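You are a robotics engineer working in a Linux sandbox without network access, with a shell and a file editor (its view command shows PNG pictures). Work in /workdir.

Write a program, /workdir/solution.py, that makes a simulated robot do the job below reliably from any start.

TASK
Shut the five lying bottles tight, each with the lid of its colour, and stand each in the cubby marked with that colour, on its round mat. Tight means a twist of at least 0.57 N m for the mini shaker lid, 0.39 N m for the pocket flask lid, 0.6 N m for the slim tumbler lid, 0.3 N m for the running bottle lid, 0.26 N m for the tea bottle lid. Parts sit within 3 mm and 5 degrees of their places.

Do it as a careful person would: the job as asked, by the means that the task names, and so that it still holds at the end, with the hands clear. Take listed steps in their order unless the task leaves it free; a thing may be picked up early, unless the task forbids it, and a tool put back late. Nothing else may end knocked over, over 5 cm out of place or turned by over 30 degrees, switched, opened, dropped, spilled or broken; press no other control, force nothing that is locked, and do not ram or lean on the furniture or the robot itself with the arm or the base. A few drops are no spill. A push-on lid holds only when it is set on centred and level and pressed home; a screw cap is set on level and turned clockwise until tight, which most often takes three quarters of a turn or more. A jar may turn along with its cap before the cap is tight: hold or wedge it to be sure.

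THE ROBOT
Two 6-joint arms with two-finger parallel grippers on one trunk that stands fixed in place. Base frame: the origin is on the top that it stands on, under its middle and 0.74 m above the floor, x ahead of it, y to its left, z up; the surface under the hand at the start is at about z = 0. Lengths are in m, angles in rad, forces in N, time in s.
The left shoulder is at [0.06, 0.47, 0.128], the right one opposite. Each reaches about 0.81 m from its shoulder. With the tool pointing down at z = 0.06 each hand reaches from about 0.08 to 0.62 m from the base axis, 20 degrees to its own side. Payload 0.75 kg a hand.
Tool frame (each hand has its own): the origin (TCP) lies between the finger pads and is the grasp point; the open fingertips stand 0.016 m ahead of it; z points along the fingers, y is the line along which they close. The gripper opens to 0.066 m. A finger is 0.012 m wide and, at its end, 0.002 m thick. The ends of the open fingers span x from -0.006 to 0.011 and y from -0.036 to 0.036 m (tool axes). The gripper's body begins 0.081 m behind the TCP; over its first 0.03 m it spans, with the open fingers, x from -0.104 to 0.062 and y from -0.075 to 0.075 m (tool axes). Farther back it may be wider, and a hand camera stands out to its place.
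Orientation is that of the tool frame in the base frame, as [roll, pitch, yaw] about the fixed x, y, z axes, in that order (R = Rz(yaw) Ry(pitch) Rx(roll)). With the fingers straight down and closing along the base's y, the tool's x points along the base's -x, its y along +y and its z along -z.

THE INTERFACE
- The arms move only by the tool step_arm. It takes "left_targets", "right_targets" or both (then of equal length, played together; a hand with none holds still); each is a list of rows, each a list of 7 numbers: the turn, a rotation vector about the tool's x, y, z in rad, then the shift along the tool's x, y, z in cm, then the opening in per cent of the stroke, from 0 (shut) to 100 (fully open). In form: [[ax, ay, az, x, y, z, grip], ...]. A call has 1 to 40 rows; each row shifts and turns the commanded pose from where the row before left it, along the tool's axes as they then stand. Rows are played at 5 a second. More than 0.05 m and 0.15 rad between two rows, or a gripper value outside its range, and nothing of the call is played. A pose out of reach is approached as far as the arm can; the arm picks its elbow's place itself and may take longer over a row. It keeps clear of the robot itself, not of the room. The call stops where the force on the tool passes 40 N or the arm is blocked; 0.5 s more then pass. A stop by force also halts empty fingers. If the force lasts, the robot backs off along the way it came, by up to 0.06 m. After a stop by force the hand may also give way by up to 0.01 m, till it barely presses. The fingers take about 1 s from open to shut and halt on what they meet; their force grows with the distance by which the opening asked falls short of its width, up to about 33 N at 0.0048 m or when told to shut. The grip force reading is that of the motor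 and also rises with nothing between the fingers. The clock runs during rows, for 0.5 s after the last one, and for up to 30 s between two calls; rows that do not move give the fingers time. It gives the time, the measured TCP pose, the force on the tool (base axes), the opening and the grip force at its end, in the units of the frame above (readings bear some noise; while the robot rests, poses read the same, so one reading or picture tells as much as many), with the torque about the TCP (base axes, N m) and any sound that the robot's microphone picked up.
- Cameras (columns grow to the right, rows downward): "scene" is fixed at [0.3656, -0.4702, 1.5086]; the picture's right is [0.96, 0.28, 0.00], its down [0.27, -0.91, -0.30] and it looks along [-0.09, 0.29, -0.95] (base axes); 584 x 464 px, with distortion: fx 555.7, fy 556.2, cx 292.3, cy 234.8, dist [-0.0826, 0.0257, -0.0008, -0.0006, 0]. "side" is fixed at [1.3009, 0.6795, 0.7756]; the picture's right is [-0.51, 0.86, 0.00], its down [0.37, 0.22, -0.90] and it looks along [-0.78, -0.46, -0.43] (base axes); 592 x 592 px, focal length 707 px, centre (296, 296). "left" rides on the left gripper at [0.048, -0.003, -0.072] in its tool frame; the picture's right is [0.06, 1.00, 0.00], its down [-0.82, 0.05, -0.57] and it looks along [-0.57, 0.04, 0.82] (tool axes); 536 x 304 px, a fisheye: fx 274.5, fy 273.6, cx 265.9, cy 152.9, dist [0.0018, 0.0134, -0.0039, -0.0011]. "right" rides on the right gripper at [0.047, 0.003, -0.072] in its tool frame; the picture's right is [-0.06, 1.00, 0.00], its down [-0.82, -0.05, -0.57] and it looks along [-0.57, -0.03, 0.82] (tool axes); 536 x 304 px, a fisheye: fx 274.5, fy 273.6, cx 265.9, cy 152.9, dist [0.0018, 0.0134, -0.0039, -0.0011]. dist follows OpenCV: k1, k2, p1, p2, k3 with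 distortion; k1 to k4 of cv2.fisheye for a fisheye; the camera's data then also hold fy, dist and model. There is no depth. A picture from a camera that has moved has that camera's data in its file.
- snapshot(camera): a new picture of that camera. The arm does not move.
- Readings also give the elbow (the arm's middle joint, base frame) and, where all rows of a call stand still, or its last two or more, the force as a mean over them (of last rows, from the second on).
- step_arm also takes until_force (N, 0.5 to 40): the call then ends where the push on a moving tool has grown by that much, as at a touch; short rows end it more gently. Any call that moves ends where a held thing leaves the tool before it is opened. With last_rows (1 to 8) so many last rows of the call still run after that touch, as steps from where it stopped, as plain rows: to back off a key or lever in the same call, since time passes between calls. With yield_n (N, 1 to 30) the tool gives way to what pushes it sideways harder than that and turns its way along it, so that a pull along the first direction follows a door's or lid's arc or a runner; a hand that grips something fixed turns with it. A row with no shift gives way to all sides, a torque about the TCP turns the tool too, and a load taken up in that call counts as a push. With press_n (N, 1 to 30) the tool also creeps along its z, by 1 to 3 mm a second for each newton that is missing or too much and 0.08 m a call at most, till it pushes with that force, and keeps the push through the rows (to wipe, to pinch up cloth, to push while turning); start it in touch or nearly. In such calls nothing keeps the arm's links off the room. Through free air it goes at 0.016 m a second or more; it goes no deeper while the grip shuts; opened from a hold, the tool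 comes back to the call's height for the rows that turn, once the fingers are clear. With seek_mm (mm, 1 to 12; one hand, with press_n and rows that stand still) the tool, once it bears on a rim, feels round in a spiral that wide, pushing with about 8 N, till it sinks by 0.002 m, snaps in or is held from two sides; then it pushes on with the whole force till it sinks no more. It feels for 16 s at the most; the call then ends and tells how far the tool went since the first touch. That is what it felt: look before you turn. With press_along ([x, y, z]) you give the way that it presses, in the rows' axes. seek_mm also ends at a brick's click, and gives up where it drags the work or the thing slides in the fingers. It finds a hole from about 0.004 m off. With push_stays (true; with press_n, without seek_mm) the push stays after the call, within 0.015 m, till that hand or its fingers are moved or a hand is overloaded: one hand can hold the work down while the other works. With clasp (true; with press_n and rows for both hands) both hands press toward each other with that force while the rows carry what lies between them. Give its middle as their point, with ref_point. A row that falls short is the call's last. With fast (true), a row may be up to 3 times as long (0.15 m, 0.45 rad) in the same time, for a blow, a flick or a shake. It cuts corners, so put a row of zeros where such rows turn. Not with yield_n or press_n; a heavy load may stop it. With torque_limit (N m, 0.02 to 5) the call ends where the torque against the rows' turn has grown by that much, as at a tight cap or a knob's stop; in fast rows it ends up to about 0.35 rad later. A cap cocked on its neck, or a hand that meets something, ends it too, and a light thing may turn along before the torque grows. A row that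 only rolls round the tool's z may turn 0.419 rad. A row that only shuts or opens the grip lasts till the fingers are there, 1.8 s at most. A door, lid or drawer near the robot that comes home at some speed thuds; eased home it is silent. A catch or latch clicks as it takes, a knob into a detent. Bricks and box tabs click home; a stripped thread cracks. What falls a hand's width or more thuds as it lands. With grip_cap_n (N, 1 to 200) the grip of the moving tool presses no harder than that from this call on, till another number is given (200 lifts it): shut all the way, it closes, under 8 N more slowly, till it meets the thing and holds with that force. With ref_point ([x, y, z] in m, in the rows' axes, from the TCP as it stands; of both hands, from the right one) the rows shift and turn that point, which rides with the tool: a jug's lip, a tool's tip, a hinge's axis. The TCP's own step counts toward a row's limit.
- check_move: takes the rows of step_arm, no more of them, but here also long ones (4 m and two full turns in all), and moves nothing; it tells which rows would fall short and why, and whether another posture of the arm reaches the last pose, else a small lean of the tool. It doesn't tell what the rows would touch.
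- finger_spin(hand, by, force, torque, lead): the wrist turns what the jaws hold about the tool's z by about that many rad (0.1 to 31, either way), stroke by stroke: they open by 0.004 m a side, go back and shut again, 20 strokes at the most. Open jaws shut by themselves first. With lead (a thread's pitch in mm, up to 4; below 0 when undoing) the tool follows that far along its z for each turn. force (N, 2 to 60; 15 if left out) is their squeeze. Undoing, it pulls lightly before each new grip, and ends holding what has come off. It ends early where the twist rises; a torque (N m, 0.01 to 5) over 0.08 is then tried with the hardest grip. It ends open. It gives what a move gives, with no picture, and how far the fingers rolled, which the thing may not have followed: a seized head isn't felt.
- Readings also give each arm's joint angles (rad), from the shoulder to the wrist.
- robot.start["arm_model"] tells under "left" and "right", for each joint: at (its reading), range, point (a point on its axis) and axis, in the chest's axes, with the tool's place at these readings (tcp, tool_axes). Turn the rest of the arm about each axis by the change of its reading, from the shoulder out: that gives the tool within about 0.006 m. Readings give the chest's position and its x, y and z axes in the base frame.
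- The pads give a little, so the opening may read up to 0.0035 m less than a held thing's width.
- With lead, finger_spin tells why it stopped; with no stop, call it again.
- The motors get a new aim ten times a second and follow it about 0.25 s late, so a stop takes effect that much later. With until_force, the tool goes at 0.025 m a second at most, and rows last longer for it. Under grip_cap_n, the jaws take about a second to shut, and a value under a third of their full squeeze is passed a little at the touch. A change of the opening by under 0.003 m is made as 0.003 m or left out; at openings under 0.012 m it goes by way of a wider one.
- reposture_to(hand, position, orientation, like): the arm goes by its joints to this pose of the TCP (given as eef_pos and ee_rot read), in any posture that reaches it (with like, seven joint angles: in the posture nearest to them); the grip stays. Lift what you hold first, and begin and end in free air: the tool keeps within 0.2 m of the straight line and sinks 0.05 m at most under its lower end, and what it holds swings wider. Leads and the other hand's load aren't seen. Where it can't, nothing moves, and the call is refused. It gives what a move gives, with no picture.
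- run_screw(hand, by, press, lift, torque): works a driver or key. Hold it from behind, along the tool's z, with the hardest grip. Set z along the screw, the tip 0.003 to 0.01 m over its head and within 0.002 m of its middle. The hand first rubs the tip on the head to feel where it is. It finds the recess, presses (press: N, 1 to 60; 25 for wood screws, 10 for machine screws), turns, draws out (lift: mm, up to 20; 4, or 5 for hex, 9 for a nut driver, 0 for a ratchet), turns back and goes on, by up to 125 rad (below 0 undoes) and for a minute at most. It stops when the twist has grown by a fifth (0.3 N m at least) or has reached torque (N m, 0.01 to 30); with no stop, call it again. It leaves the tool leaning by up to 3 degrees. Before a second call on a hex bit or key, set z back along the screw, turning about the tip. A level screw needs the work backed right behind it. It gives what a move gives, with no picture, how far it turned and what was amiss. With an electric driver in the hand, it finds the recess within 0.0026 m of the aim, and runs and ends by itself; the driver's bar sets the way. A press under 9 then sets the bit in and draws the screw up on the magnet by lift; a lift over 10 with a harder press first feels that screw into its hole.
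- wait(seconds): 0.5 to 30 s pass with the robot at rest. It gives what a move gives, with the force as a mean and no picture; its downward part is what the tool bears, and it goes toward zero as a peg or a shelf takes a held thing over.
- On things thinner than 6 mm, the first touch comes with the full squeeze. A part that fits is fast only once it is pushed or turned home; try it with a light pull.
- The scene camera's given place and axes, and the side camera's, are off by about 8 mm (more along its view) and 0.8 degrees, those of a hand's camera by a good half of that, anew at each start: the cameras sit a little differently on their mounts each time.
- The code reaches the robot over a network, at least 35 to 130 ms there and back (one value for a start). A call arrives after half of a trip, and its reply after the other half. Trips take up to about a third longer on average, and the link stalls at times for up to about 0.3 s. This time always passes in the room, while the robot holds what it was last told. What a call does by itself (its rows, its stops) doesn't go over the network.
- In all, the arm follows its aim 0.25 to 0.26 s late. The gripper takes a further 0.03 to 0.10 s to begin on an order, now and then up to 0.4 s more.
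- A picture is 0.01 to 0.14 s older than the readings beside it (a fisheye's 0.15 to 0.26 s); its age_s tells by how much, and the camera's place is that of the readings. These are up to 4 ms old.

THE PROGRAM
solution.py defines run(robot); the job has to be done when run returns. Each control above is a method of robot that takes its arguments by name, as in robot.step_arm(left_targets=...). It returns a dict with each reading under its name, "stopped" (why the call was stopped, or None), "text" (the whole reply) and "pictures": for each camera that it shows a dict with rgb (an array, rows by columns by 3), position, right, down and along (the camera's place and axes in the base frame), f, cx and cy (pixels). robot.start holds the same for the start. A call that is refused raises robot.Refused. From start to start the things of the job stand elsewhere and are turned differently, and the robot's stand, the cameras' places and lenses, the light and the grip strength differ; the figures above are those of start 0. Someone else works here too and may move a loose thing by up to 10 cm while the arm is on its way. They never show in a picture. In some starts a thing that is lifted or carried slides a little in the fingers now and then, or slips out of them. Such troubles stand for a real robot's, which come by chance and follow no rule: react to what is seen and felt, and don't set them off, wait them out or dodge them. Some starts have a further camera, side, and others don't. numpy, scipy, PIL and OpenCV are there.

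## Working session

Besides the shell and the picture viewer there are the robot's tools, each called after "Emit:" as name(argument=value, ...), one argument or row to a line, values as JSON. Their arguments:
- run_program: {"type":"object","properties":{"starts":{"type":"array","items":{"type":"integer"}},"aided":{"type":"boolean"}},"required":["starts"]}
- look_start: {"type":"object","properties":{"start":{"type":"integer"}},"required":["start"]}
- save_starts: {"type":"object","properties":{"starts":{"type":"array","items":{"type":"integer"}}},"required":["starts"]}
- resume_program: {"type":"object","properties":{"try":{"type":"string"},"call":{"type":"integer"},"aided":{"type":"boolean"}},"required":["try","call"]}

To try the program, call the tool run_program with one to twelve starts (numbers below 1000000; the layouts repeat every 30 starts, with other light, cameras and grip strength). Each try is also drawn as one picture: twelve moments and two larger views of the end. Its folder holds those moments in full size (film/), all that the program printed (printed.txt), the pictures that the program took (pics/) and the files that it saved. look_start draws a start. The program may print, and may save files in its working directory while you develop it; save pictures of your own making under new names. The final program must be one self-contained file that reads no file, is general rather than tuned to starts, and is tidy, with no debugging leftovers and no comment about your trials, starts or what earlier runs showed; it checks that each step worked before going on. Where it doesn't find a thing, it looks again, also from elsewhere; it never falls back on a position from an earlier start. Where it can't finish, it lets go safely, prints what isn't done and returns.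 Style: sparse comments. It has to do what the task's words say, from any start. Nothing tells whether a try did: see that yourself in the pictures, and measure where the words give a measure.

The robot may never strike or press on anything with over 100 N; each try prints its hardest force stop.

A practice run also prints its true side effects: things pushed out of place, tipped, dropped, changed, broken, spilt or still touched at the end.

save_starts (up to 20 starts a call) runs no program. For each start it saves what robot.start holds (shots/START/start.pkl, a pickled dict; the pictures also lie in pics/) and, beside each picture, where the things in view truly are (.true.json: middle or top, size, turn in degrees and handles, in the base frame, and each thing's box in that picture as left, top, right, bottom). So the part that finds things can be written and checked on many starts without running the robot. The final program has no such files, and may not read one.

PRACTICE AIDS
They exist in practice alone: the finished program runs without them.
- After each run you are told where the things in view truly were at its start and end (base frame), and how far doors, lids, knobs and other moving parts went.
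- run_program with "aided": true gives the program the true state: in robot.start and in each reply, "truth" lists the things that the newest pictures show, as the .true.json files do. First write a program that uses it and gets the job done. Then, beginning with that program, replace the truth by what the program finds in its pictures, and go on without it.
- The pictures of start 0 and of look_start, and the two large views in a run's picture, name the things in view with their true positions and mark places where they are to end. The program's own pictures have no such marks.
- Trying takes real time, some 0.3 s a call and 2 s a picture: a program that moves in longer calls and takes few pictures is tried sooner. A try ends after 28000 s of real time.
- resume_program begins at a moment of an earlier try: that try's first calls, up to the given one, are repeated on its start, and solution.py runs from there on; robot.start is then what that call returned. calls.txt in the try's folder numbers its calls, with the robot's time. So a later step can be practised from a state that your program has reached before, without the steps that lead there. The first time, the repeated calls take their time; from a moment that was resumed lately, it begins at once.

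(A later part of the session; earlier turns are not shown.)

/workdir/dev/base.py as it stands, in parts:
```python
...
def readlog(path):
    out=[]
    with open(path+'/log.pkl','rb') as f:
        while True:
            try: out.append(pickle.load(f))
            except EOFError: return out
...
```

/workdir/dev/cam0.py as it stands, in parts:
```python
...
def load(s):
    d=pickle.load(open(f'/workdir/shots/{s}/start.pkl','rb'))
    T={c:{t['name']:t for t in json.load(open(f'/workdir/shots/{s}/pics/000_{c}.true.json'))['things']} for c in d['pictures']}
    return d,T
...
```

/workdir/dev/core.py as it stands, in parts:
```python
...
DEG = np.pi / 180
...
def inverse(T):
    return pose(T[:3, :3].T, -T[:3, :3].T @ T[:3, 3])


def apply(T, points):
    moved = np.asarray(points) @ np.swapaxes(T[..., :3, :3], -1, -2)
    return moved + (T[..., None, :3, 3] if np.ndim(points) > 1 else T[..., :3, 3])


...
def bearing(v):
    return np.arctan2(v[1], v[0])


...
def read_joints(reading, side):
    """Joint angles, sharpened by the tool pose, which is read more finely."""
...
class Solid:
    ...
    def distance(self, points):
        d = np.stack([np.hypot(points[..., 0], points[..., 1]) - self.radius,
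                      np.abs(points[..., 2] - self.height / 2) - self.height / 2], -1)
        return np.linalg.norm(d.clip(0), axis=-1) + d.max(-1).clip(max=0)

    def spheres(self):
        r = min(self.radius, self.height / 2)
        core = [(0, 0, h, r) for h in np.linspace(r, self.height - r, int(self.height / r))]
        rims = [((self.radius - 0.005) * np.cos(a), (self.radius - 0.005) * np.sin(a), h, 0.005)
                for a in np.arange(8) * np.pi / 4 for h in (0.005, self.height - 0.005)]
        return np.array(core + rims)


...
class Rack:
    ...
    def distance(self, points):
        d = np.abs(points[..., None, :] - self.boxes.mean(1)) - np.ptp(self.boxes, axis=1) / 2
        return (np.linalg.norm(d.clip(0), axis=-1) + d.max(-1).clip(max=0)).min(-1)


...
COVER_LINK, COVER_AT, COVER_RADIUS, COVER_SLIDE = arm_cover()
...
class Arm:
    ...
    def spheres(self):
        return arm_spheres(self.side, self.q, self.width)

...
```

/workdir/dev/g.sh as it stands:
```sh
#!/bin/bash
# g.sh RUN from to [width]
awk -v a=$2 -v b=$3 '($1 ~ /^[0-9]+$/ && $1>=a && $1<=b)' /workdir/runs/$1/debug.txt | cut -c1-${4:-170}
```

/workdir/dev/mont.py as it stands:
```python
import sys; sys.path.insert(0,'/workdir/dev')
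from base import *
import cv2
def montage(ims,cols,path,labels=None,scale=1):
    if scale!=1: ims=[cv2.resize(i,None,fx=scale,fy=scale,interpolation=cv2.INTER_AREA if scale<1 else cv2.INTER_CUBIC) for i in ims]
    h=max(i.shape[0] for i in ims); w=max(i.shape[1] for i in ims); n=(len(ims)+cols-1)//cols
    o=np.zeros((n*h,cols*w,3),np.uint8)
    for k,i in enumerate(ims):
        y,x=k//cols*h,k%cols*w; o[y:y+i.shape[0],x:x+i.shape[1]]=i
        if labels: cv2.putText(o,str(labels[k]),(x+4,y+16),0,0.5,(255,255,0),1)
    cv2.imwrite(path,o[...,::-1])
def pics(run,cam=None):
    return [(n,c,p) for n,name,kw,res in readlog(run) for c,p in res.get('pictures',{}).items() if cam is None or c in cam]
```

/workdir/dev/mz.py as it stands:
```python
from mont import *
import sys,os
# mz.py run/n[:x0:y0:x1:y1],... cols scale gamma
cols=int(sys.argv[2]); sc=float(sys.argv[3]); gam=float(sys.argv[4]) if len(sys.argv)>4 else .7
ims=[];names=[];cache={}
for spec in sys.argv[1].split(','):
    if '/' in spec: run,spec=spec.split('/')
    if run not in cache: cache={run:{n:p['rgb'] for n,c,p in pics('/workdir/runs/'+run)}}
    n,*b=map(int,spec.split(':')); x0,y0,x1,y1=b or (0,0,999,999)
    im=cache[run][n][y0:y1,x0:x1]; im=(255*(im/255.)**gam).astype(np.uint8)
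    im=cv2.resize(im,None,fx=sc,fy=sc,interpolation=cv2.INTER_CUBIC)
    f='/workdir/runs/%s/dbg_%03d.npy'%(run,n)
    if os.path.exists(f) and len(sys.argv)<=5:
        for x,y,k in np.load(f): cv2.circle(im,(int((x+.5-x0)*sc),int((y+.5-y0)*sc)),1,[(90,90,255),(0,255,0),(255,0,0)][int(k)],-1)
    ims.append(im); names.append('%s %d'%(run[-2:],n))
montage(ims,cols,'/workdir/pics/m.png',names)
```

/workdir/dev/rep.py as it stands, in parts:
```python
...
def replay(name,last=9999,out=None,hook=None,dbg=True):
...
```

```bash
cd /workdir && bash dev/g.sh 021_start8 108 175 200; grep -n "Setback" -A12 runs/021_start8/debug.txt | grep -v "^.*look" | head -50 | cut -c1-200
```

```text
108   glide r [ 0.7  0.7 -0.3  0.1  0.1 -0.2] q3 1.43
109   glide r [ 0.2  0.2 -0.5 -0.   0.1 -0.2] q3 1.43
111   glide r [-1.4 -0.7 -6.  -0.4  0.5  0. ] q3 1.41
112 look right d0.4 rack:13/0 bl:38/1(9,-0,-0) gr:41/0(10,3,-0) orS*:179/0(6,-0,-0) piL:13/0(7,-1,0) crL:10/0(8,-2,0) grL:11/0(6,-2,0) 
112 > carry_in right
114 look right d0.9 rack:47/0 bl:25/4(9,-0,-0) gr:25/0(10,2,-0) orS*:175/0(6,-1,0) piL:10/0(7,-1,0) blL:42/0(5,0,0) 
116 look right d0.7 rack:37/1 bl:18/0(9,-1,-0) gr:17/0(11,1,-0) orS*:181/0(6,-2,1) piL:14/0(6,-1,0) blL:10/3(5,-0,0) 
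118 look right d0.8 rack:9/0 orS*:156/1(6,0,-0) 
119 > seat right
120 look right d0.6 rack:20/0 orS*:75/6(8,0,-1) 
121   glide r [-1.9  0.1 -0.3  0.1  0.2  0.1] q3 0.89
122   glide r [-1.2 -0.2 -0.   0.1  0.2  0. ] q3 0.89
123   glide r [-0.4  0.7  2.6  0.5 -0.1 -0.1] q3 0.89
123   off orS held [-0.2  2. ]
124   glide r [ 0.9 -0.4 -4.1 -0.6  0.2 -0.3] q3 0.89
125   glide r [ 0.8 -0.6  0.6 -0.1 -0.1 -0. ] q3 0.88
126 look right d0.2 rack:18/0 orS*:103/2(7,1,-0) 
127   glide r [ 0.6  0.9  4.2  0.5 -0.3 -0.3] q3 0.88
128   glide r [ 0.3  0.9  3.3  0.5  0.1 -0.3] q3 0.89
129   glide r [-0.1  0.7  1.2  0.1  0.2 -0.3] q3 0.89
130   glide r [-0.6 -0.   1.8 -0.2  0.2  0.4] q3 0.89
130   off orS held [-1.  -1.7]
131   glide r [-0.2  0.1 -7.5 -0.3 -0.1  0.1] q3 0.89
132   glide r [-0.4 -0.3 -3.7 -0.5  0.   0.4] q3 0.87
133   glide r [-0.3 -0.1 -2.6 -0.4  0.2  0.1] q3 0.88
134 look right d0.3 rack:14/0 orS*:117/0(6,-0,-0) 
135   glide r [-1.4 -0.6  0.1 -0.2  0.1  0.2] q3 0.88
136   glide r [-0.9 -0.   7.7  0.6  0.3 -0.2] q3 0.89
136   off orS held [-1.   1.3]
137   glide r [-0.3  0.1 -8.6 -0.5 -0.   0. ] q3 0.89
138   glide r [ 0.   0.2 -2.6 -0.6  0.  -0.1] q3 0.88
139 look right d0.1 rack:16/0 orS*:102/2(6,0,-1) 
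140   glide r [-1.1  0.8  5.6  0.5  0.1 -0.1] q3 0.88
141   glide r [-0.9  0.7  5.5  0.5 -0.2  0.1] q3 0.88
142   glide r [-0.8  0.6  3.3  0.8  0.1 -0.1] q3 0.89
143   glide r [ 0.1 -0.5 -1.3 -0.3 -0.1  0.2] q3 0.88
144   glide r [ 1.  -0.   1.8  0.2 -0.5 -0.2] q3 0.89
144   off orS held [ 3.4 -0.4]
144 > release right
147 look right d0.5 rack:66/0 orS:80/4(8,-0,0) piL:24/0(6,-1,0) 
147   off orS  [ 2.8 -0.4]
147   off orS  [ 2.8 -0.4]
149 look right d0.2 rack:39/0 orS:107/5(8,0,0) 
151 look right d0.4 rack:30/0 orS:111/5(8,0,0) 
151 > close_on right orS
152   glide r [16.1 -3.7  5.6  0.9 -0.  -2.5] q3 0.87
153   glide r [14.7 -4.2  3.   0.5  0.3 -2.4] q3 0.88
154   glide r [13.6 -3.9  1.6  0.4 -0.2 -2. ] q3 0.87
155   event None stopped in row 3 (right hand): the arm was blocked (hand on something outside); the commanded pose is now the measured one
155 Setback: the right arm was stopped: stopped in row 3 (right hand): the arm was blocked (hand on something outside); the commanded pose is now the measured one
155 Traceback (most recent call last):
155 > let_go
155 > free_hand left
156   glide l [ 2.4  1.1 -0.9 -0.1  0.4 -0.2] q3 1.31
156 > free_hand right
157   glide r [ 0.3 -0.3 -4.9 -0.5 -0.3  0.1] q3 0.81
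161 > survey
162 look scene d1.0 pi:43/0(2,-0,-0) bl:41/1(9,1,-0) cr:38/3(5,-2,0) gr:46/0(11,-1,-0) piL:26/0(7,-2,0) blL:54/0(6,-1,0) crL:23/3(8,-2,0) grL:26/0(5,-2,0) 
164 look left d0.3 bl:45/0(8,0,-0) gr:60/0(10,-0,-0) crL:16/0(8,-1,0) grL:9/0(7,-2,0) 
166 look left d1.0 bl:51/0(8,-0,-0) cr:13/0(6,-1,0) gr:60/0(9,-1,-0) crL:33/1(7,-1,0) grL:31/0(6,-2,0) 
168 look left d1.2 rack:164/0 pi:22/2(3,-0,-0) bl:66/0(8,0,-0) cr:39/0(5,-2,0) gr:9/0(10,-0,-0) piL:28/0(6,-1,0) blL:58/0(6,-1,0) 
171 look right d0.9 rack:8/0 pi:58/0(3,-1,-0) cr:24/0(5,-1,0) piL:7/3(7,-1,0) blL:56/0(6,-1,0) 
173 look right d0.7 pi:60/0(3,-1,-0) cr:63/0(5,-1,0) crL:29/1(7,-1,0) grL:31/0(6,-2,0) 
175 look right d0.8 rack:161/0 bl:40/4(9,1,-0) cr:56/0(5,-1,0) gr:25/1(10,0,-0) orS:8/0(7,0,0) piL:23/0(6,-1,0) blL:26/0(6,-0,0) crL:26/5(7,-1,0) grL:8/0(6,-2,0) 
138:155 Setback: the right arm was stopped: stopped in row 3 (right hand): the arm was blocked (hand on something outside); the commanded pose is now the measured one
139-155 Traceback (most recent call last):
140-  File "/workdir/dev/core.py", line 992, in settle
141-    self.glide(T)
142-    ~~~~~~~~~~^^^
143-  File "/workdir/dev/wrap.py", line 47, in glide
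144-    _glide(a,T,*x,**k); note('  glide',a.side[0],diff(T,a.T).round(1),'q3 %.2f'%a.q[2])
145-    ~~~~~~^^^^^^^^^^^^
146-  File "/workdir/dev/core.py", line 968, in glide
147-    self.follow(path, speed, **options)
148-    ~~~~~~~~~~~^^^^^^^^^^^^^^^^^^^^^^^^
149-  File "/workdir/dev/core.py", line 962, in follow
150-    raise Trouble('the %s arm was stopped: %s' % (self.side, stopped))
--
224:231 Setback: the right arm was stopped: stopped in row 4 (right hand): the force on the tool passed its limit at 40 N (the readings are from after the stop); the commanded pose is now the measured
225-231 Traceback (most recent call last):
226-  File "/workdir/dev/core.py", line 992, in settle
227-    self.glide(T)
228-    ~~~~~~~~~~^^^
229-  File "/workdir/dev/wrap.py", line 47, in glide
230-    _glide(a,T,*x,**k); note('  glide',a.side[0],diff(T,a.T).round(1),'q3 %.2f'%a.q[2])
231-    ~~~~~~^^^^^^^^^^^^
232-  File "/workdir/dev/core.py", line 968, in glide
233-    self.follow(path, speed, **options)
234-    ~~~~~~~~~~~^^^^^^^^^^^^^^^^^^^^^^^^
235-  File "/workdir/dev/core.py", line 962, in follow
236-    raise Trouble('the %s arm was stopped: %s' % (self.side, stopped))
--
264:263 Setback: the right arm was stopped: stopped in row 4 (right hand): the force on the tool passed its limit at 40 N (the readings are from after the stop); the commanded pose is now the measured
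265-263 Traceback (most recent call last):
266-  File "/workdir/dev/core.py", line 992, in settle
267-    self.glide(T)
268-    ~~~~~~~~~~^^^
269-  File "/workdir/dev/wrap.py", line 47, in glide
270-    _glide(a,T,*x,**k); note('  glide',a.side[0],diff(T,a.T).round(1),'q3 %.2f'%a.q[2])
271-    ~~~~~~^^^^^^^^^^^^
272-  File "/workdir/dev/core.py", line 968, in glide
273-    self.follow(path, speed, **options)
274-    ~~~~~~~~~~~^^^^^^^^^^^^^^^^^^^^^^^^
275-  File "/workdir/dev/core.py", line 962, in follow
276-    raise Trouble('the %s arm was stopped: %s' % (self.side, stopped))
```

View /workdir/runs/021_start8/film.png

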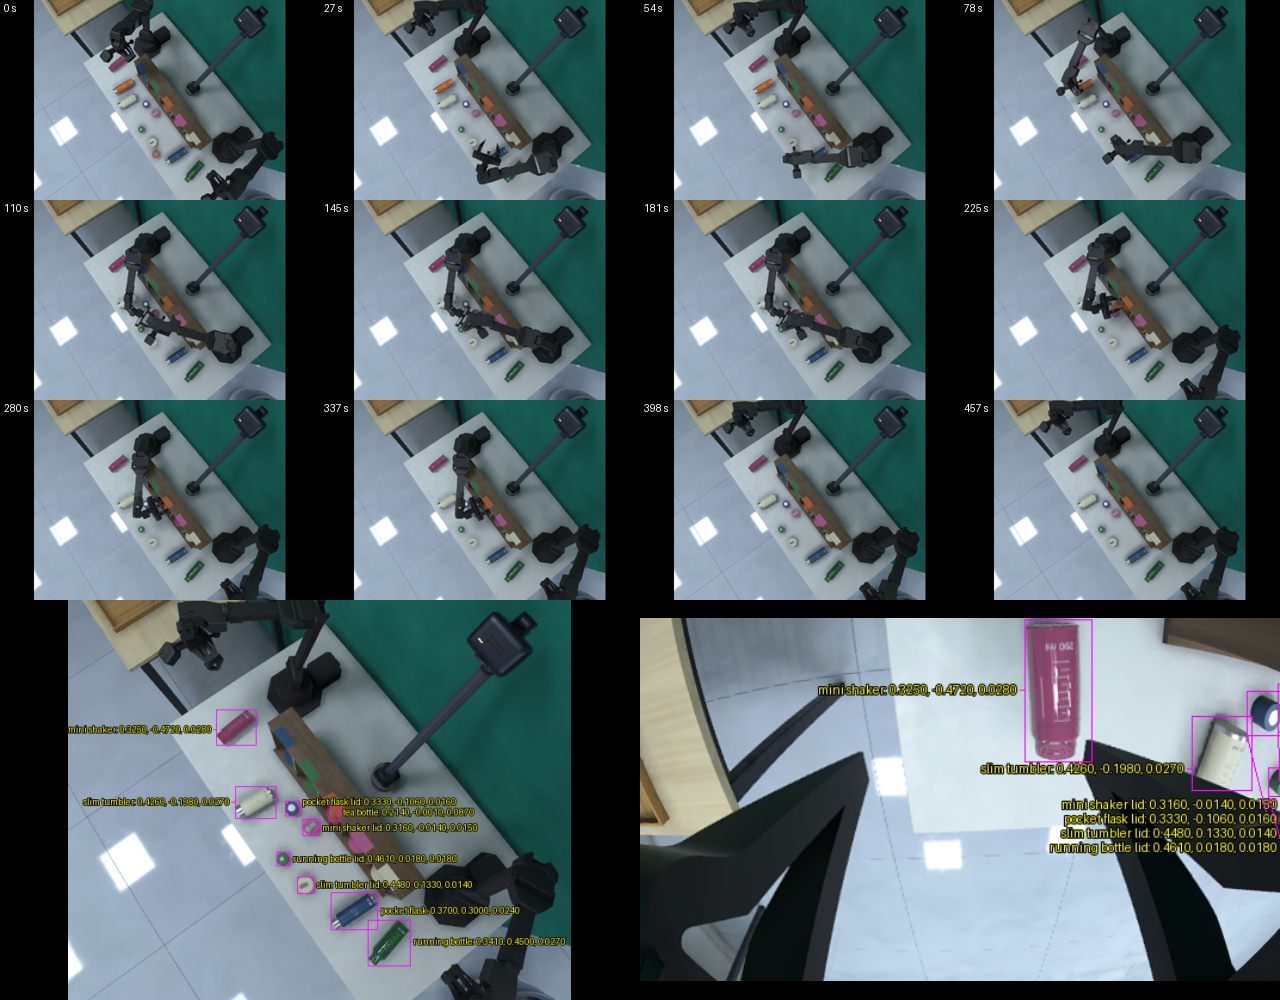

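```bash
cd /workdir/dev && cat > t1.py <<'E'
import sys
from core import *
from base import readlog
np.set_printoptions(precision=3,suppress=True,linewidth=200)
run,h,a,b=sys.argv[1],sys.argv[2],int(sys.argv[3]),int(sys.argv[4])
for n,k,kw,res in readlog('/workdir/runs/'+run):
    if a<=n<=b and k=='step_arm' and h+'_targets' in kw:
        print(n,read_joints(res,h),np.array(res[h+'_eef_pos']),'F',np.array(res[h+'_contact_force']).round(0),'w %.1f'%(res[h+'_width']*1000),len(kw[h+'_targets']))
E
python3 t1.py 021_start8 right 113 158; python3 t1.py 021_start8 right 222 233; bash g.sh 021_start8 205 232 120 | grep -v look; python3 mz.py 021_start8/118,120,139,147,149,151 2 1.5 0.7
```

```text
113 [0.747 0.594 1.082 0.915 1.778 1.379] [ 0.294 -0.042  0.198] F [-8. -6. -3.] w 49.3 13
115 [0.781 0.69  0.963 0.953 1.862 1.374] [ 0.284 -0.029  0.191] F [-11. -10.  -4.] w 49.3 6
117 [0.865 0.876 0.724 1.059 2.031 1.401] [ 0.251 -0.005  0.181] F [-12. -14.  -3.] w 49.3 8
119 [0.91  0.873 0.854 1.123 2.008 1.33 ] [0.219 0.    0.164] F [12. 15. -3.] w 49.3 8
121 [0.909 0.866 0.898 1.125 1.991 1.302] [ 0.217 -0.001  0.158] F [ 8. 10. -4.] w 49.3 4
122 [0.908 0.865 0.899 1.126 1.991 1.302] [ 0.217 -0.001  0.158] F [-5. -4. -1.] w 49.3 3
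123 [0.907 0.871 0.903 1.118 1.982 1.284] [ 0.218 -0.     0.153] F [1. 1. 2.] w 49.3 4
124 [0.905 0.868 0.897 1.125 1.987 1.304] [ 0.219 -0.001  0.157] F [-0.  2. -6.] w 49.3 4
125 [0.906 0.862 0.89  1.125 1.991 1.305] [ 0.219 -0.001  0.161] F [ 0.  1. -6.] w 49.3 3
127 [0.904 0.861 0.894 1.131 1.99  1.303] [ 0.219 -0.001  0.162] F [6. 9. 3.] w 49.3 3
128 [0.904 0.862 0.899 1.135 1.99  1.301] [ 0.219 -0.001  0.161] F [ 7. 12.  5.] w 49.3 3
129 [0.905 0.865 0.901 1.133 1.99  1.302] [ 0.218 -0.001  0.159] F [0. 4. 6.] w 49.3 3
130 [0.907 0.878 0.9   1.122 1.995 1.292] [ 0.218 -0.002  0.152] F [1. 3. 8.] w 49.3 5
131 [0.908 0.879 0.895 1.121 1.997 1.3  ] [ 0.217 -0.002  0.152] F [-3. -1. -7.] w 49.3 4
132 [0.909 0.878 0.884 1.125 2.007 1.312] [ 0.217 -0.002  0.156] F [ 7. 13. -6.] w 49.3 4
133 [0.908 0.875 0.887 1.13  2.005 1.314] [ 0.217 -0.002  0.157] F [13. 20. -7.] w 49.3 3
135 [0.907 0.87  0.894 1.13  1.998 1.306] [ 0.218 -0.002  0.158] F [10. 16. -5.] w 49.3 3
136 [0.905 0.868 0.904 1.135 1.989 1.291] [ 0.218 -0.001  0.158] F [0. 5. 4.] w 49.3 4
137 [0.906 0.869 0.902 1.132 1.99  1.299] [ 0.218 -0.001  0.157] F [  3.   8. -10.] w 49.3 4
138 [0.905 0.864 0.892 1.14  1.996 1.315] [ 0.218 -0.001  0.163] F [  1.   8. -12.] w 49.3 4
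140 [0.905 0.864 0.888 1.138 1.997 1.31 ] [ 0.218 -0.001  0.163] F [-9. -3. -3.] w 49.3 3
141 [0.906 0.864 0.886 1.134 1.997 1.309] [ 0.219 -0.001  0.163] F [-10.  -5.   3.] w 49.3 3
142 [0.904 0.864 0.896 1.136 1.992 1.297] [ 0.219 -0.001  0.161] F [ 3. 12.  8.] w 49.3 3
143 [0.904 0.873 0.89  1.124 1.998 1.305] [ 0.22  -0.002  0.157] F [1. 6. 5.] w 49.3 3
144 [0.902 0.873 0.903 1.116 1.985 1.284] [ 0.221 -0.002  0.152] F [ 4. 11.  9.] w 49.3 4
145 [0.901 0.874 0.903 1.122 1.972 1.291] [0.222 0.001 0.151] F [ 4. 16.  2.] w 53.6 2
146 [0.808 0.822 0.854 0.975 1.958 1.327] [ 0.276 -0.023  0.162] F [12. 14. -0.] w 57.4 10
148 [0.861 0.918 0.711 1.053 2.044 1.365] [ 0.254 -0.007  0.163] F [-11. -14.  -2.] w 57.4 7
150 [0.873 0.877 0.864 1.114 1.989 1.3  ] [ 0.237 -0.004  0.158] F [21. 20.  1.] w 56.0 7
152 [0.871 0.874 0.877 1.122 1.984 1.295] [ 0.237 -0.004  0.158] F [17. 10. 10.] w 55.3 4
153 [0.872 0.876 0.884 1.122 1.985 1.295] [ 0.236 -0.005  0.155] F [19. 10. 13.] w 53.9 4
154 [0.876 0.877 0.882 1.112 1.984 1.291] [ 0.235 -0.004  0.154] F [29. 15. 12.] w 53.2 4
155 [0.877 0.879 0.878 1.115 1.977 1.29 ] [ 0.235 -0.002  0.153] F [4. 8. 2.] w 56.0 4
157 [0.877 0.861 0.824 1.139 2.006 1.365] [ 0.235 -0.002  0.178] F [ 8. 12. -8.] w 56.3 7
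222 [0.893 0.905 0.863 1.155 2.016 1.298] [ 0.225 -0.002  0.153] F [2. 3. 5.] w 49.7 4
223 [0.892 0.904 0.864 1.155 2.004 1.295] [ 0.226 -0.     0.152] F [2. 4. 3.] w 56.0 2
224 [0.82  0.799 0.888 0.985 1.931 1.323] [ 0.268 -0.018  0.165] F [12. 12.  0.] w 56.7 9
226 [0.866 0.906 0.743 1.043 2.035 1.349] [ 0.251 -0.008  0.16 ] F [ -9. -10.  -1.] w 56.7 6
228 [0.875 0.866 0.888 1.116 1.972 1.296] [ 0.235 -0.003  0.157] F [23. 22.  3.] w 54.6 7
230 [0.876 0.872 0.882 1.12  1.984 1.294] [ 0.234 -0.004  0.157] F [8. 4. 6.] w 53.6 4
231 [0.875 0.871 0.885 1.127 1.975 1.293] [ 0.235 -0.002  0.157] F [5. 8. 2.] w 55.3 4
233 [0.875 0.863 0.846 1.137 1.996 1.347] [ 0.236 -0.002  0.172] F [  4.   8. -10.] w 56.3 5
205   glide r [ 0.1 -0.2 -0.7 -0.2 -0.5  0.3] q3 0.85
207   glide r [0.6 0.  2.7 0.4 0.  0.2] q3 0.84
208   glide r [ 0.1  0.9 -0.3  0.3  0.2 -0.2] q3 0.85
209   glide r [ 0.5 -0.2  1.6  0.3 -0.2 -0.1] q3 0.86
209   off orS held [ 2.5 -0. ]
210   glide r [ 0.4  1.4 -2.9 -0.2 -0.1 -0.2] q3 0.85
211   glide r [-0.4 -0.   2.8  0.2 -0.3  0. ] q3 0.85
213   glide r [ 1.2 -1.   4.2  0.4 -0.4  0. ] q3 0.85
214   glide r [-0.5 -0.1 -0.3  0.  -0.   0.3] q3 0.85
215   glide r [ 0.2 -0.4  1.3  0.3  0.5 -0. ] q3 0.87
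216   glide r [-0.8  0.   4.3  0.4  0.8 -0.1] q3 0.88
216   off orS held [-2.7  0.5]
217   glide r [-1.3  0.3 -7.4 -0.8 -0.8 -0. ] q3 0.88
218   glide r [-1.6 -0.4 -2.2 -0.5 -0.1  0.3] q3 0.87
220   glide r [-0.2 -0.2  1.1  0.3  0.  -0. ] q3 0.86
221   glide r [0.3 0.2 1.4 0.  0.3 0.1] q3 0.85
222   glide r [0.3 0.2 4.4 0.  0.3 0.1] q3 0.85
222   off orS held [ 1.2 -0.5]
222 > release right
225   off orS  [ 1.7 -1.1]
225   off orS  [ 1.7 -1.1]
229 > close_on right orS
230   glide r [14.6 -2.8  5.1  0.8 -0.  -2.2] q3 0.87
231   event None stopped in row 4 (right hand): the force on the tool passed its limit at 40 N (the readings are from af
231 Setback: the right arm was stopped: stopped in row 4 (right hand): the force on the tool passed its limit at 40 N (t
231 Traceback (most recent call last):
231 > let_go
231 > free_hand left
232   glide l [ 0.8 -1.  -1.9 -0.2  0.5 -0.1] q3 1.70
232 > free_hand right
```

View /workdir/pics/m.png

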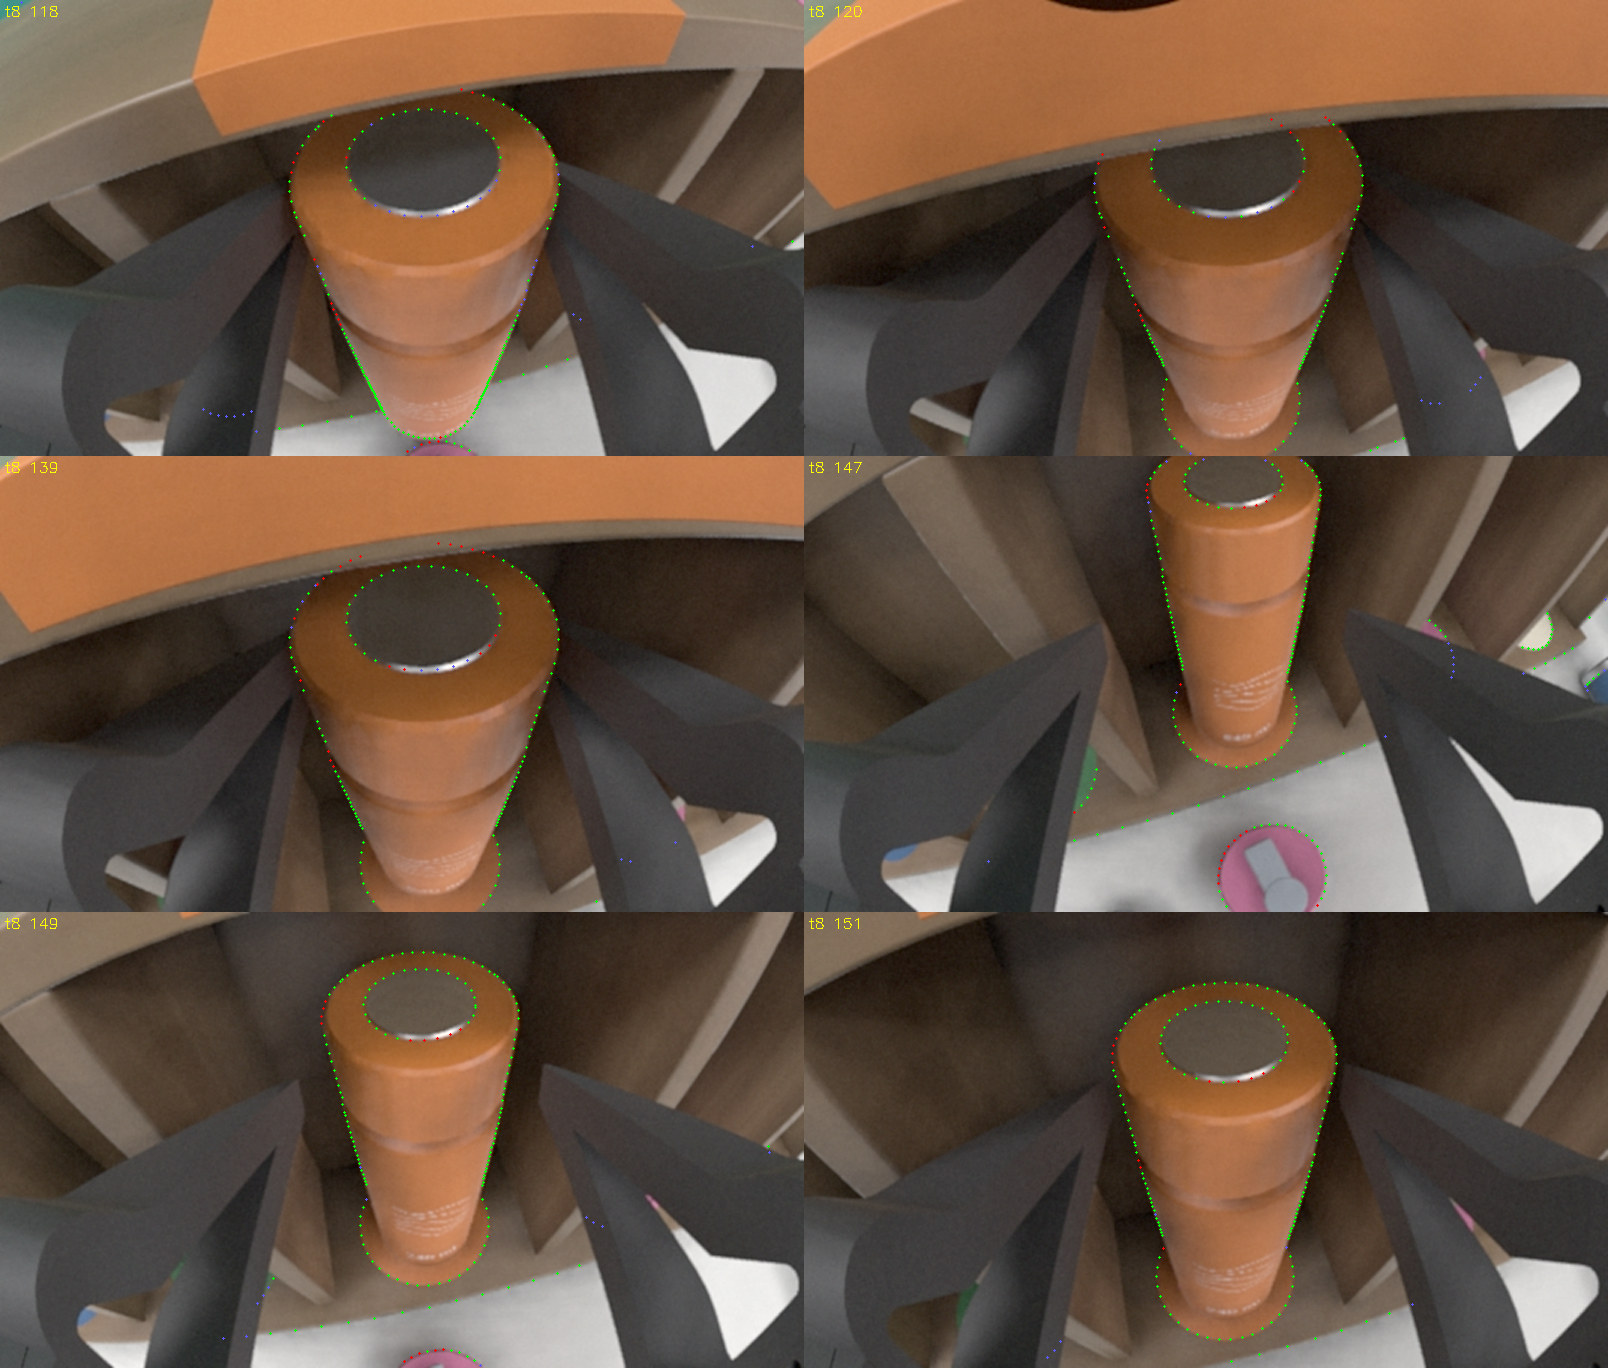

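```bash
cd /workdir/dev && cat > t2.py <<'E'
from rep import *
np.set_printoptions(precision=1,suppress=True,linewidth=200)
def report(run,side,ns):
  for n in ns:
    job,_=replay(run,n,dbg=False); w=job.world; a=w.arms[side]
    c,r=a.spheres(); P=apply(inverse(w.rack.T),c); d=w.rack.shape.distance(P)-r
    T=inverse(w.rack.T)@a.T
    print(n,'tcp',T[:3,3]*1000,'head %.1f pitch %.1f'%(bearing(-T[:3,2])/DEG,-np.arcsin(T[2,2])/DEG),'y axis',T[:3,1]*100,'w %.1f'%(a.width*1000))
    for k in np.argsort(d)[:5]: print('    link',COVER_LINK[k],COVER_AT[k]*1000,r[k]*1000,'at',P[k]*1000,'gap %.1f'%(d[k]*1000))
report('021_start8','right',[139,145,151,154])
E
OMP_NUM_THREADS=1 python3 t2.py
```

```text
139 tcp [  5.2  -1.1 169.8] head -9.3 pitch 16.1 y axis [16.2 98.7 -0.5] w 49.3
    link 5 [ 15.  14. -48.] 12.0 at [ 40.3 -45.9 197.8] gap 1.0
    link 5 [-14.  14. -48.] 12.0 at [ 48.3 -47.3 169.9] gap 4.6
    link 2 [  0.  -19.2  80. ] 23.0 at [  44.5 -189.4  263.6] gap 8.0
    link 5 [ -7.  10. -27.] 9.0 at [ 27.1 -39.8 170.8] gap 9.1
    link 5 [  0.  16. -66.] 17.0 at [ 61.2 -51.4 188.4] gap 9.5
145 tcp [  8.6   0.6 158.3] head -10.2 pitch 16.9 y axis [17.7 98.4 -0.2] w 53.6
    link 5 [ 15.  14. -48.] 12.0 at [ 42.3 -46.9 186.7] gap 0.9
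    link 2 [  0.  -19.2  80. ] 23.0 at [  46.5 -189.4  259.3] gap 4.5
    link 5 [-14.  14. -48.] 12.0 at [ 50.6 -48.4 158.9] gap 5.8
    link 5 [ -7.  10. -27.] 9.0 at [ 29.5 -40.6 159.5] gap 8.3
    link 1 [  0.   0. 202.] 26.0 at [ -58.7 -350.9  257.6] gap 8.7
151 tcp [ 24.3  -4.3 164.7] head -11.4 pitch 17.9 y axis [19.3 98.1  1.4] w 56.0
    link 5 [  9.  10. -27.] 9.0 at [ 39.4 -46.2 181. ] gap 3.3
    link 5 [ -7.  10. -27.] 9.0 at [ 44.3 -47.  165.8] gap 5.0
    link 1 [ 60. -22. 300.] 31.0 at [   2.  -252.7  273.8] gap 8.8
    link 1 [ 60.  22. 300.] 31.0 at [  35.5 -281.3  273.8] gap 8.8
    link 5 [ 15.  14. -48.] 12.0 at [ 56.4 -53.8 193.1] gap 9.3
154 tcp [ 21.9  -4.6 160.6] head -11.1 pitch 17.6 y axis [19.1 98.2  0.8] w 53.2
    link 5 [  9.  10. -27.] 9.0 at [ 37.5 -45.1 177. ] gap 4.0
    link 5 [ -7.  10. -27.] 9.0 at [ 42.2 -45.9 161.8] gap 4.8
    link 5 [ 15.  14. -48.] 12.0 at [ 54.6 -52.6 189.1] gap 7.8
    link 1 [ 60. -22. 300.] 31.0 at [   1.3 -252.3  273.8] gap 8.8
    link 1 [ 60.  22. 300.] 31.0 at [  34.9 -280.7  273.8] gap 8.8
```

```bash
cd /workdir/dev && OMP_NUM_THREADS=1 python3 rep.py 021_start3,021_start5,021_start7,021_start8,021_start9,021_start10 && python3 - <<'E'
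import pickle,itertools,numpy as np
rec=pickle.load(open('/tmp/rec.pkl','rb'))
R=[r for r in rec if r[2] in('left','right') and r[12] and not r[14] and r[3].endswith('S') and r[7]>30]
for k,g in itertools.groupby(R,lambda r:(r[0],r[3])):
    print(k[0][4:],k[1],' '.join('%s%.1f,%.1f'%('*'*r[4],r[8],r[9]) for r in g))
E
```

```text
blS cubby  n  9 sup 0.30 ag 0.01 worst ag/sup 0.10  xy med 2.2 p90 3.1 max 3.2  z 0.2+-0.0 tilt rms 0.0 max 0.0
crS cubby  n 27 sup 0.59 ag 0.00 worst ag/sup 0.03  xy med 1.6 p90 2.6 max 2.9  z -0.3+-0.0 tilt rms 0.0 max 0.0
grS cubby  n 10 sup 0.75 ag 0.00 worst ag/sup 0.03  xy med 0.9 p90 1.3 max 1.5  z 0.0+-0.0 tilt rms 0.0 max 0.0
orS cubby  n 27 sup 0.87 ag 0.04 worst ag/sup 0.10  xy med 1.8 p90 2.0 max 3.0  z 0.1+-0.0 tilt rms 0.0 max 0.0
piS cubby  n 25 sup 0.78 ag 0.00 worst ag/sup 0.03  xy med 0.6 p90 1.2 max 1.6  z -0.5+-0.0 tilt rms 0.0 max 0.0
bl  hand   n 24 sup 0.77 ag 0.00 worst ag/sup 0.02  xy med 0.6 p90 1.6 max 3.3  z 0.2+-0.7 tilt rms 0.4 max 0.8
blL hand   n 22 sup 0.81 ag 0.01 worst ag/sup 0.05  xy med 0.6 p90 1.8 max 2.2  z 0.9+-0.5 tilt rms 0.6 max 1.0
blS hand   n 26 sup 0.67 ag 0.01 worst ag/sup 0.05  xy med 1.0 p90 1.5 max 3.1  z 0.1+-0.5 tilt rms 0.3 max 0.6
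cr  hand   n 22 sup 0.64 ag 0.03 worst ag/sup 0.27  xy med 0.7 p90 1.0 max 1.8  z -0.0+-0.8 tilt rms 0.7 max 1.8
crL hand   n 20 sup 0.66 ag 0.03 worst ag/sup 0.16  xy med 1.0 p90 1.7 max 2.0  z -0.8+-1.4 tilt rms 0.9 max 2.0
crS hand   n 36 sup 0.69 ag 0.00 worst ag/sup 0.02  xy med 0.8 p90 1.6 max 2.5  z -0.1+-0.6 tilt rms 0.4 max 0.9
gr  hand   n 25 sup 0.68 ag 0.02 worst ag/sup 0.10  xy med 1.2 p90 3.0 max 5.0  z 0.7+-1.7 tilt rms 0.6 max 1.1
grL hand   n 22 sup 0.73 ag 0.01 worst ag/sup 0.04  xy med 0.8 p90 1.7 max 3.2  z -0.4+-0.7 tilt rms 0.8 max 2.2
grS hand   n 32 sup 0.62 ag 0.01 worst ag/sup 0.07  xy med 0.7 p90 1.1 max 1.4  z -0.1+-0.6 tilt rms 0.8 max 2.7
or  hand   n 29 sup 0.71 ag 0.00 worst ag/sup 0.02  xy med 1.0 p90 2.3 max 5.6  z 0.9+-0.9 tilt rms 1.2 max 3.4
orL hand   n 24 sup 0.92 ag 0.00 worst ag/sup 0.04  xy med 0.8 p90 1.5 max 2.3  z 0.6+-0.9 tilt rms 0.7 max 1.4
orS hand   n 48 sup 0.83 ag 0.02 worst ag/sup 0.10  xy med 1.2 p90 2.1 max 2.6  z 0.3+-0.7 tilt rms 0.4 max 0.8
pi  hand   n 23 sup 0.66 ag 0.03 worst ag/sup 0.36  xy med 1.0 p90 3.2 max 4.0  z 0.3+-1.2 tilt rms 1.2 max 2.9
piL hand   n 20 sup 0.69 ag 0.02 worst ag/sup 0.12  xy med 0.9 p90 1.7 max 2.4  z -0.5+-0.8 tilt rms 0.4 max 0.9
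piS hand   n 36 sup 0.72 ag 0.00 worst ag/sup 0.09  xy med 0.6 p90 1.5 max 3.7  z -0.1+-0.5 tilt rms 0.5 max 1.1
bl  lying  n 61 sup 0.87 ag 0.03 worst ag/sup 0.20  xy med 0.8 p90 1.6 max 11.8  z -0.4+-0.0 tilt rms 0.0 max 0.0
cr  lying  n 79 sup 0.79 ag 0.01 worst ag/sup 0.10  xy med 0.7 p90 1.2 max 3.5  z 0.2+-0.0 tilt rms 0.0 max 0.0
gr  lying  n 42 sup 0.91 ag 0.01 worst ag/sup 0.06  xy med 1.4 p90 2.3 max 11.5  z -0.5+-0.0 tilt rms 0.0 max 0.0
or  lying  n 52 sup 0.85 ag 0.00 worst ag/sup 0.14  xy med 0.8 p90 2.3 max 2.9  z -0.4+-0.0 tilt rms 0.0 max 0.0
pi  lying  n 40 sup 0.89 ag 0.04 worst ag/sup 0.33  xy med 1.1 p90 3.2 max 4.7  z -0.5+-0.0 tilt rms 0.0 max 0.0
bl  table  n  5 sup 0.85 ag 0.00 worst ag/sup 0.01  xy med 1.3 p90 3.1 max 3.8  z 0.1+-0.0 tilt rms 0.0 max 0.0
blL table  n 58 sup 0.92 ag 0.01 worst ag/sup 0.08  xy med 0.7 p90 1.6 max 2.6  z 0.2+-0.0 tilt rms 0.0 max 0.0
blS table  n 20 sup 0.88 ag 0.01 worst ag/sup 0.04  xy med 0.8 p90 1.5 max 1.9  z 0.1+-0.0 tilt rms 0.0 max 0.0
cr  table  n  5 sup 0.65 ag 0.11 worst ag/sup 0.28  xy med 1.0 p90 2.7 max 3.8  z -0.3+-0.0 tilt rms 0.0 max 0.0
crL table  n 33 sup 0.72 ag 0.02 worst ag/sup 0.17  xy med 1.2 p90 2.4 max 2.7  z -0.5+-0.0 tilt rms 0.0 max 0.0
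crS table  n 20 sup 0.81 ag 0.03 worst ag/sup 0.35  xy med 0.8 p90 2.5 max 4.5  z -0.3+-0.0 tilt rms 0.0 max 0.0
gr  table  n  5 sup 0.68 ag 0.05 worst ag/sup 0.09  xy med 2.1 p90 2.9 max 3.3  z -0.0+-0.0 tilt rms 0.0 max 0.0
grL table  n 35 sup 0.80 ag 0.01 worst ag/sup 0.08  xy med 0.7 p90 1.7 max 3.3  z -0.7+-0.0 tilt rms 0.0 max 0.0
grS table  n 20 sup 0.70 ag 0.06 worst ag/sup 0.33  xy med 1.1 p90 2.1 max 3.7  z -0.0+-0.0 tilt rms 0.0 max 0.0
or  table  n  6 sup 0.75 ag 0.01 worst ag/sup 0.02  xy med 1.5 p90 4.1 max 4.4  z 0.0+-0.0 tilt rms 0.0 max 0.0
orL table  n 71 sup 0.91 ag 0.01 worst ag/sup 0.04  xy med 0.6 p90 1.5 max 2.3  z 0.2+-0.0 tilt rms 0.0 max 0.0
orS table  n 24 sup 0.82 ag 0.03 worst ag/sup 0.31  xy med 0.9 p90 3.0 max 7.9  z 0.0+-0.0 tilt rms 0.0 max 0.0
pi  table  n  5 sup 0.66 ag 0.04 worst ag/sup 0.10  xy med 1.6 p90 2.8 max 3.0  z -0.5+-0.0 tilt rms 0.0 max 0.0
piL table  n 34 sup 0.75 ag 0.01 worst ag/sup 0.08  xy med 0.9 p90 1.4 max 1.8  z -0.5+-0.0 tilt rms 0.0 max 0.0
piS table  n 20 sup 0.76 ag 0.03 worst ag/sup 0.11  xy med 1.2 p90 3.1 max 3.7  z -0.5+-0.0 tilt rms 0.0 max 0.0
t 71.51484441757202
start3 grS *0.7,-0.1 *0.8,-0.1 0.5,-0.1 0.8,-0.2
start3 blS 1.3,0.2 1.2,0.2
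start3 orS *1.7,0.2 1.4,-0.2 1.4,-0.5
start3 crS *0.4,-0.6 1.8,-0.4 1.5,-0.6 0.8,-0.7 *-0.3,0.1 0.7,0.2 1.0,0.4
start3 piS *-0.2,-0.2 -0.2,0.3 0.8,0.4
start5 blS *1.1,-0.0 0.9,0.3 1.1,0.3
start5 grS *0.7,0.5 *0.8,0.9 1.2,0.5 0.9,0.3
start5 piS *0.9,-0.0 0.7,0.7 0.7,0.5
start5 orS *1.8,0.4 *1.9,0.3 *1.7,0.4 1.9,0.4 1.9,-0.1
start5 crS *-0.3,-0.1 1.6,0.3 1.2,0.2 0.7,0.3 *-0.7,-0.5 1.6,-0.4 1.9,-0.2
start7 blS *1.1,0.4 *2.0,1.2 3.1,0.6 3.1,0.3
start7 grS *1.0,0.1 *0.9,0.7 *0.8,-0.0 *1.1,0.6 0.9,-0.1 1.5,-0.3
start7 crS *0.4,-0.9 *-0.5,-0.9 *-0.1,-0.3 0.9,-0.7 0.8,-0.9 0.8,-0.9 *-0.1,-0.7 0.6,-0.3 0.7,-0.0
start7 orS *2.1,0.5 3.0,-0.1 2.9,-0.6
start7 piS *0.7,-0.6 0.4,0.0 0.2,0.1 0.3,0.0 *0.5,-0.1 *0.3,-0.5 0.5,-0.0 0.3,0.1 0.0,0.2 *3.6,-0.7 *2.3,-0.0 -0.2,-0.2 0.2,-0.2
start8 orS *0.9,-0.0 *1.5,0.6 *1.5,0.2 *1.3,-0.0 1.8,-0.4 1.7,-0.1 1.5,0.0 1.5,-0.4 1.8,-0.3 1.7,-0.1 1.5,0.0 *1.0,0.4 *0.6,-0.3 *1.6,0.0 *0.6,-0.3 1.7,-0.1 1.5,0.1 1.4,0.2 1.9,-0.5 1.9,-0.2 1.8,0.1 1.4,0.3
start9 piS *0.9,0.4 *0.1,0.3 0.9,0.2 0.4,0.0 0.4,0.0 *0.3,-0.1 *-0.1,0.5 0.9,0.6 1.5,0.6
start9 orS *0.9,0.3 *1.0,-0.2 *2.2,-0.2 *1.5,0.2 1.6,-0.1 1.9,-0.3 1.8,-0.2 *1.3,0.4 *1.1,-0.0 *2.0,0.3 1.9,0.1 2.1,0.3
start9 crS *0.8,-0.5 2.9,0.2 2.6,-0.0 1.7,-0.1 *-0.0,-0.3 1.9,-0.1 1.6,-0.3 0.9,-0.4 *-0.2,-0.4 2.3,0.5 2.5,0.7
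start9 grS *0.2,0.2 *0.8,0.7 *0.6,-0.3 1.0,-0.5 1.0,-0.7
start9 blS *1.5,0.3 2.2,0.3
start10 blS *0.5,0.4 2.2,0.0 2.3,0.2
start10 piS *0.8,-0.3 *-0.0,0.2 *0.8,0.2 0.5,0.6 0.1,0.6 0.0,0.6 *0.5,-0.1 1.4,-0.1 0.7,-0.0 0.4,-0.1 *0.6,-0.2 0.7,-0.2 1.5,0.0
start10 orS *1.7,0.2 *2.5,0.7 *2.3,0.6 *1.4,0.0 1.9,0.1 1.9,0.4
start10 grS *0.7,0.8 0.1,0.7 0.3,0.5
start10 crS *0.1,-0.3 *0.2,0.4 *-0.5,-0.2 *-0.4,0.1 2.4,-0.0 1.6,-0.2 1.0,-0.3 *-0.0,0.0 2.6,-0.1
```

```bash
cd /workdir && ls shots/1 shots/1/pics; python3 -c "
import json
d=json.load(open('shots/1/pics/000_scene.true.json'))
for t in (d if isinstance(d,list) else d.get('things',d)): print(t)
" | cut -c1-260 | head -20; cat dev/aid.py | head -30; ls start0/pics; cat start0/pics/000_scene.json | head -c 1500
```

```text
shots/1:
pics
start.pkl

shots/1/pics:
000_left.json
000_left.png
000_left.true.json
000_right.json
000_right.png
000_right.true.json
000_scene.json
000_scene.png
000_scene.true.json
000_side.json
000_side.png
000_side.true.json
{'name': 'mini shaker', 'centre': [0.433, -0.413, 0.028], 'size': [0.056, 0.055, 0.145], 'yaw': 99.0, 'tilt': 90, 'foot_top_z': [0.0, 0.055], 'box': [177, 100, 229, 132]}
{'name': 'pocket flask', 'centre': [0.381, 0.29, 0.024], 'size': [0.048, 0.047, 0.158], 'yaw': 93.0, 'tilt': 90, 'foot_top_z': [0.0, 0.047], 'box': [236, 333, 293, 362]}
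{'name': 'slim tumbler', 'centre': [0.412, -0.194, 0.027], 'size': [0.055, 0.054, 0.135], 'yaw': 94.0, 'tilt': 90, 'foot_top_z': [0.0, 0.054], 'box': [198, 171, 248, 200]}
{'name': 'running bottle', 'centre': [0.301, 0.434, 0.027], 'size': [0.054, 0.053, 0.158], 'yaw': 109.0, 'tilt': 90, 'foot_top_z': [0.0, 0.053], 'box': [274, 371, 331, 413]}
{'name': 'tea bottle', 'centre': [0.377, -0.298, 0.026], 'size': [0.052, 0.051, 0.15], 'yaw': 89.0, 'tilt': 90, 'foot_top_z': [0.0, 0.051], 'box': [201, 137, 255, 162]}
{'name': 'mini shaker lid', 'centre': [0.393, 0.043, 0.015], 'size': [0.057, 0.056, 0.029], 'yaw': 102.0, 'tilt': 0, 'foot_top_z': [0.0, 0.029], 'box': [235, 255, 254, 274]}
{'name': 'pocket flask lid', 'centre': [0.389, -0.118, 0.016], 'size': [0.048, 0.047, 0.032], 'yaw': 95.0, 'tilt': 0, 'foot_top_z': [0.0, 0.032], 'box': [227, 201, 245, 219]}
{'name': 'slim tumbler lid', 'centre': [0.385, 0.137, 0.014], 'size': [0.056, 0.055, 0.027], 'yaw': 91.0, 'tilt': 0, 'foot_top_z': [0.0, 0.027], 'box': [243, 286, 263, 306]}
{'name': 'running bottle lid', 'centre': [0.478, 0.022, 0.018], 'size': [0.044, 0.043, 0.035], 'yaw': 106.0, 'tilt': 0, 'foot_top_z': [0.0, 0.035], 'box': [206, 255, 223, 271]}
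{'name': 'tea bottle lid', 'centre': [0.426, 0.221, 0.014], 'size': [0.051, 0.05, 0.028], 'yaw': 90.0, 'tilt': 0, 'foot_top_z': [0.0, 0.028], 'box': [236, 318, 255, 337]}
"""dev world initialised from the truth"""
from core import *
from base import Log
import pickle
np.set_printoptions(precision=2,suppress=True,linewidth=200)
COL={m.name:t for t,m in MODELS.items()}
def truth_frame(t):
    c=np.array(t['centre'],float)
    if 'lid' in t['name']: return MODELS[COL[t['name'][:-4]]].lid,shift([c[0],c[1],t['foot_top_z'][0]])
    b=MODELS[COL[t['name']]].bottle; T=turn(2,(t['yaw']-90)*DEG)@turn(1,t['tilt']*DEG)
    return b,shift(c-T[:3,2]*b.height/2)@T
def diff(A,B): return np.r_[(B[:3,3]-A[:3,3])*1000,rotvec(B[:3,:3]@A[:3,:3].T)/DEG]
class Aid:
    def __init__(s,robot,rx,ry):
        s.robot=Log(robot); st=s.reading=robot.start; B=s.belief=Belief(); s.arms={h:Arm(s,h) for h in SIDE}; s.cams={}; s.white={}; s.things={}
        for t in st.get('truth',[]):
            sh,T=truth_frame(t); s.things[t['name']]=Frame(B,T,[0,0,.01*('lid' not in t['name']),.0005,.0005,0],shape=sh)
        s.rack=Frame(B,shift([rx,ry,0]),[0,0,.002,.001,.001,0],shape=Rack(['blue','green','orange','pink','cream']))
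        for c,p in st['pictures'].items():
            v=View(p); s.white[c]=v.white
            if c in SIDE:
                tool=s.arms[c].tool; s.cams[c]=Frame(B,inverse(read_pose(st,c))@v.stated,[.3*DEG]*3+[.005]*3,tool); S,B.P=fit(v,s.cams[c],[tool])
            else: s.cams[c]=Frame(B,v.stated,[.6*DEG]*3+[.008]*3)
            S,B.P=fit(v,s.cams[c],[s.rack,*s.things.values()])
    def look(s,c,only=None):
        r=s.robot.snapshot(camera=c); s.truth={t['name']:t for t in r.get('truth',[])}; v=View(r['pictures'][c],s.white[c])
        T0=s.cams[c].T; S,s.belief.P=fit(v,s.cams[c],only or [s.rack,*s.things.values()])
        print(s.robot.n,'look',c,'innov',diff(T0,s.cams[c].T),' '.join('%s%s:%d/%d'%(getattr(t.shape,'tint','rack')[:2],'L'*int(getattr(t.shape,'height',1)<.05),x.support,x.against) for t,x in S.items() if x.support+x.against>8))
        if S: np.save('dbg_%03d.npy'%s.robot.n,np.vstack([np.c_[x.pixels,np.where(x.sure<.3,0,1+(np.abs(x.miss)>1))] for x in S.values()]))
        return S
000_left.json
000_left.png
000_right.json
000_right.png
000_scene.json
000_scene.png
000_side.json
000_side.png
{"position": [0.3656, -0.4702, 1.5086], "right": [0.9591, 0.2831, 0.0], "down": [0.2699, -0.9143, -0.3019], "along": [-0.0855, 0.2896, -0.9533], "f": 555.7, "cx": 292.3, "cy": 234.8, "fy": 556.2, "dist": [-0.0826, 0.0257, -0.0008, -0.0006, 0], "model": "radial", "age_s": 0.096}
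```

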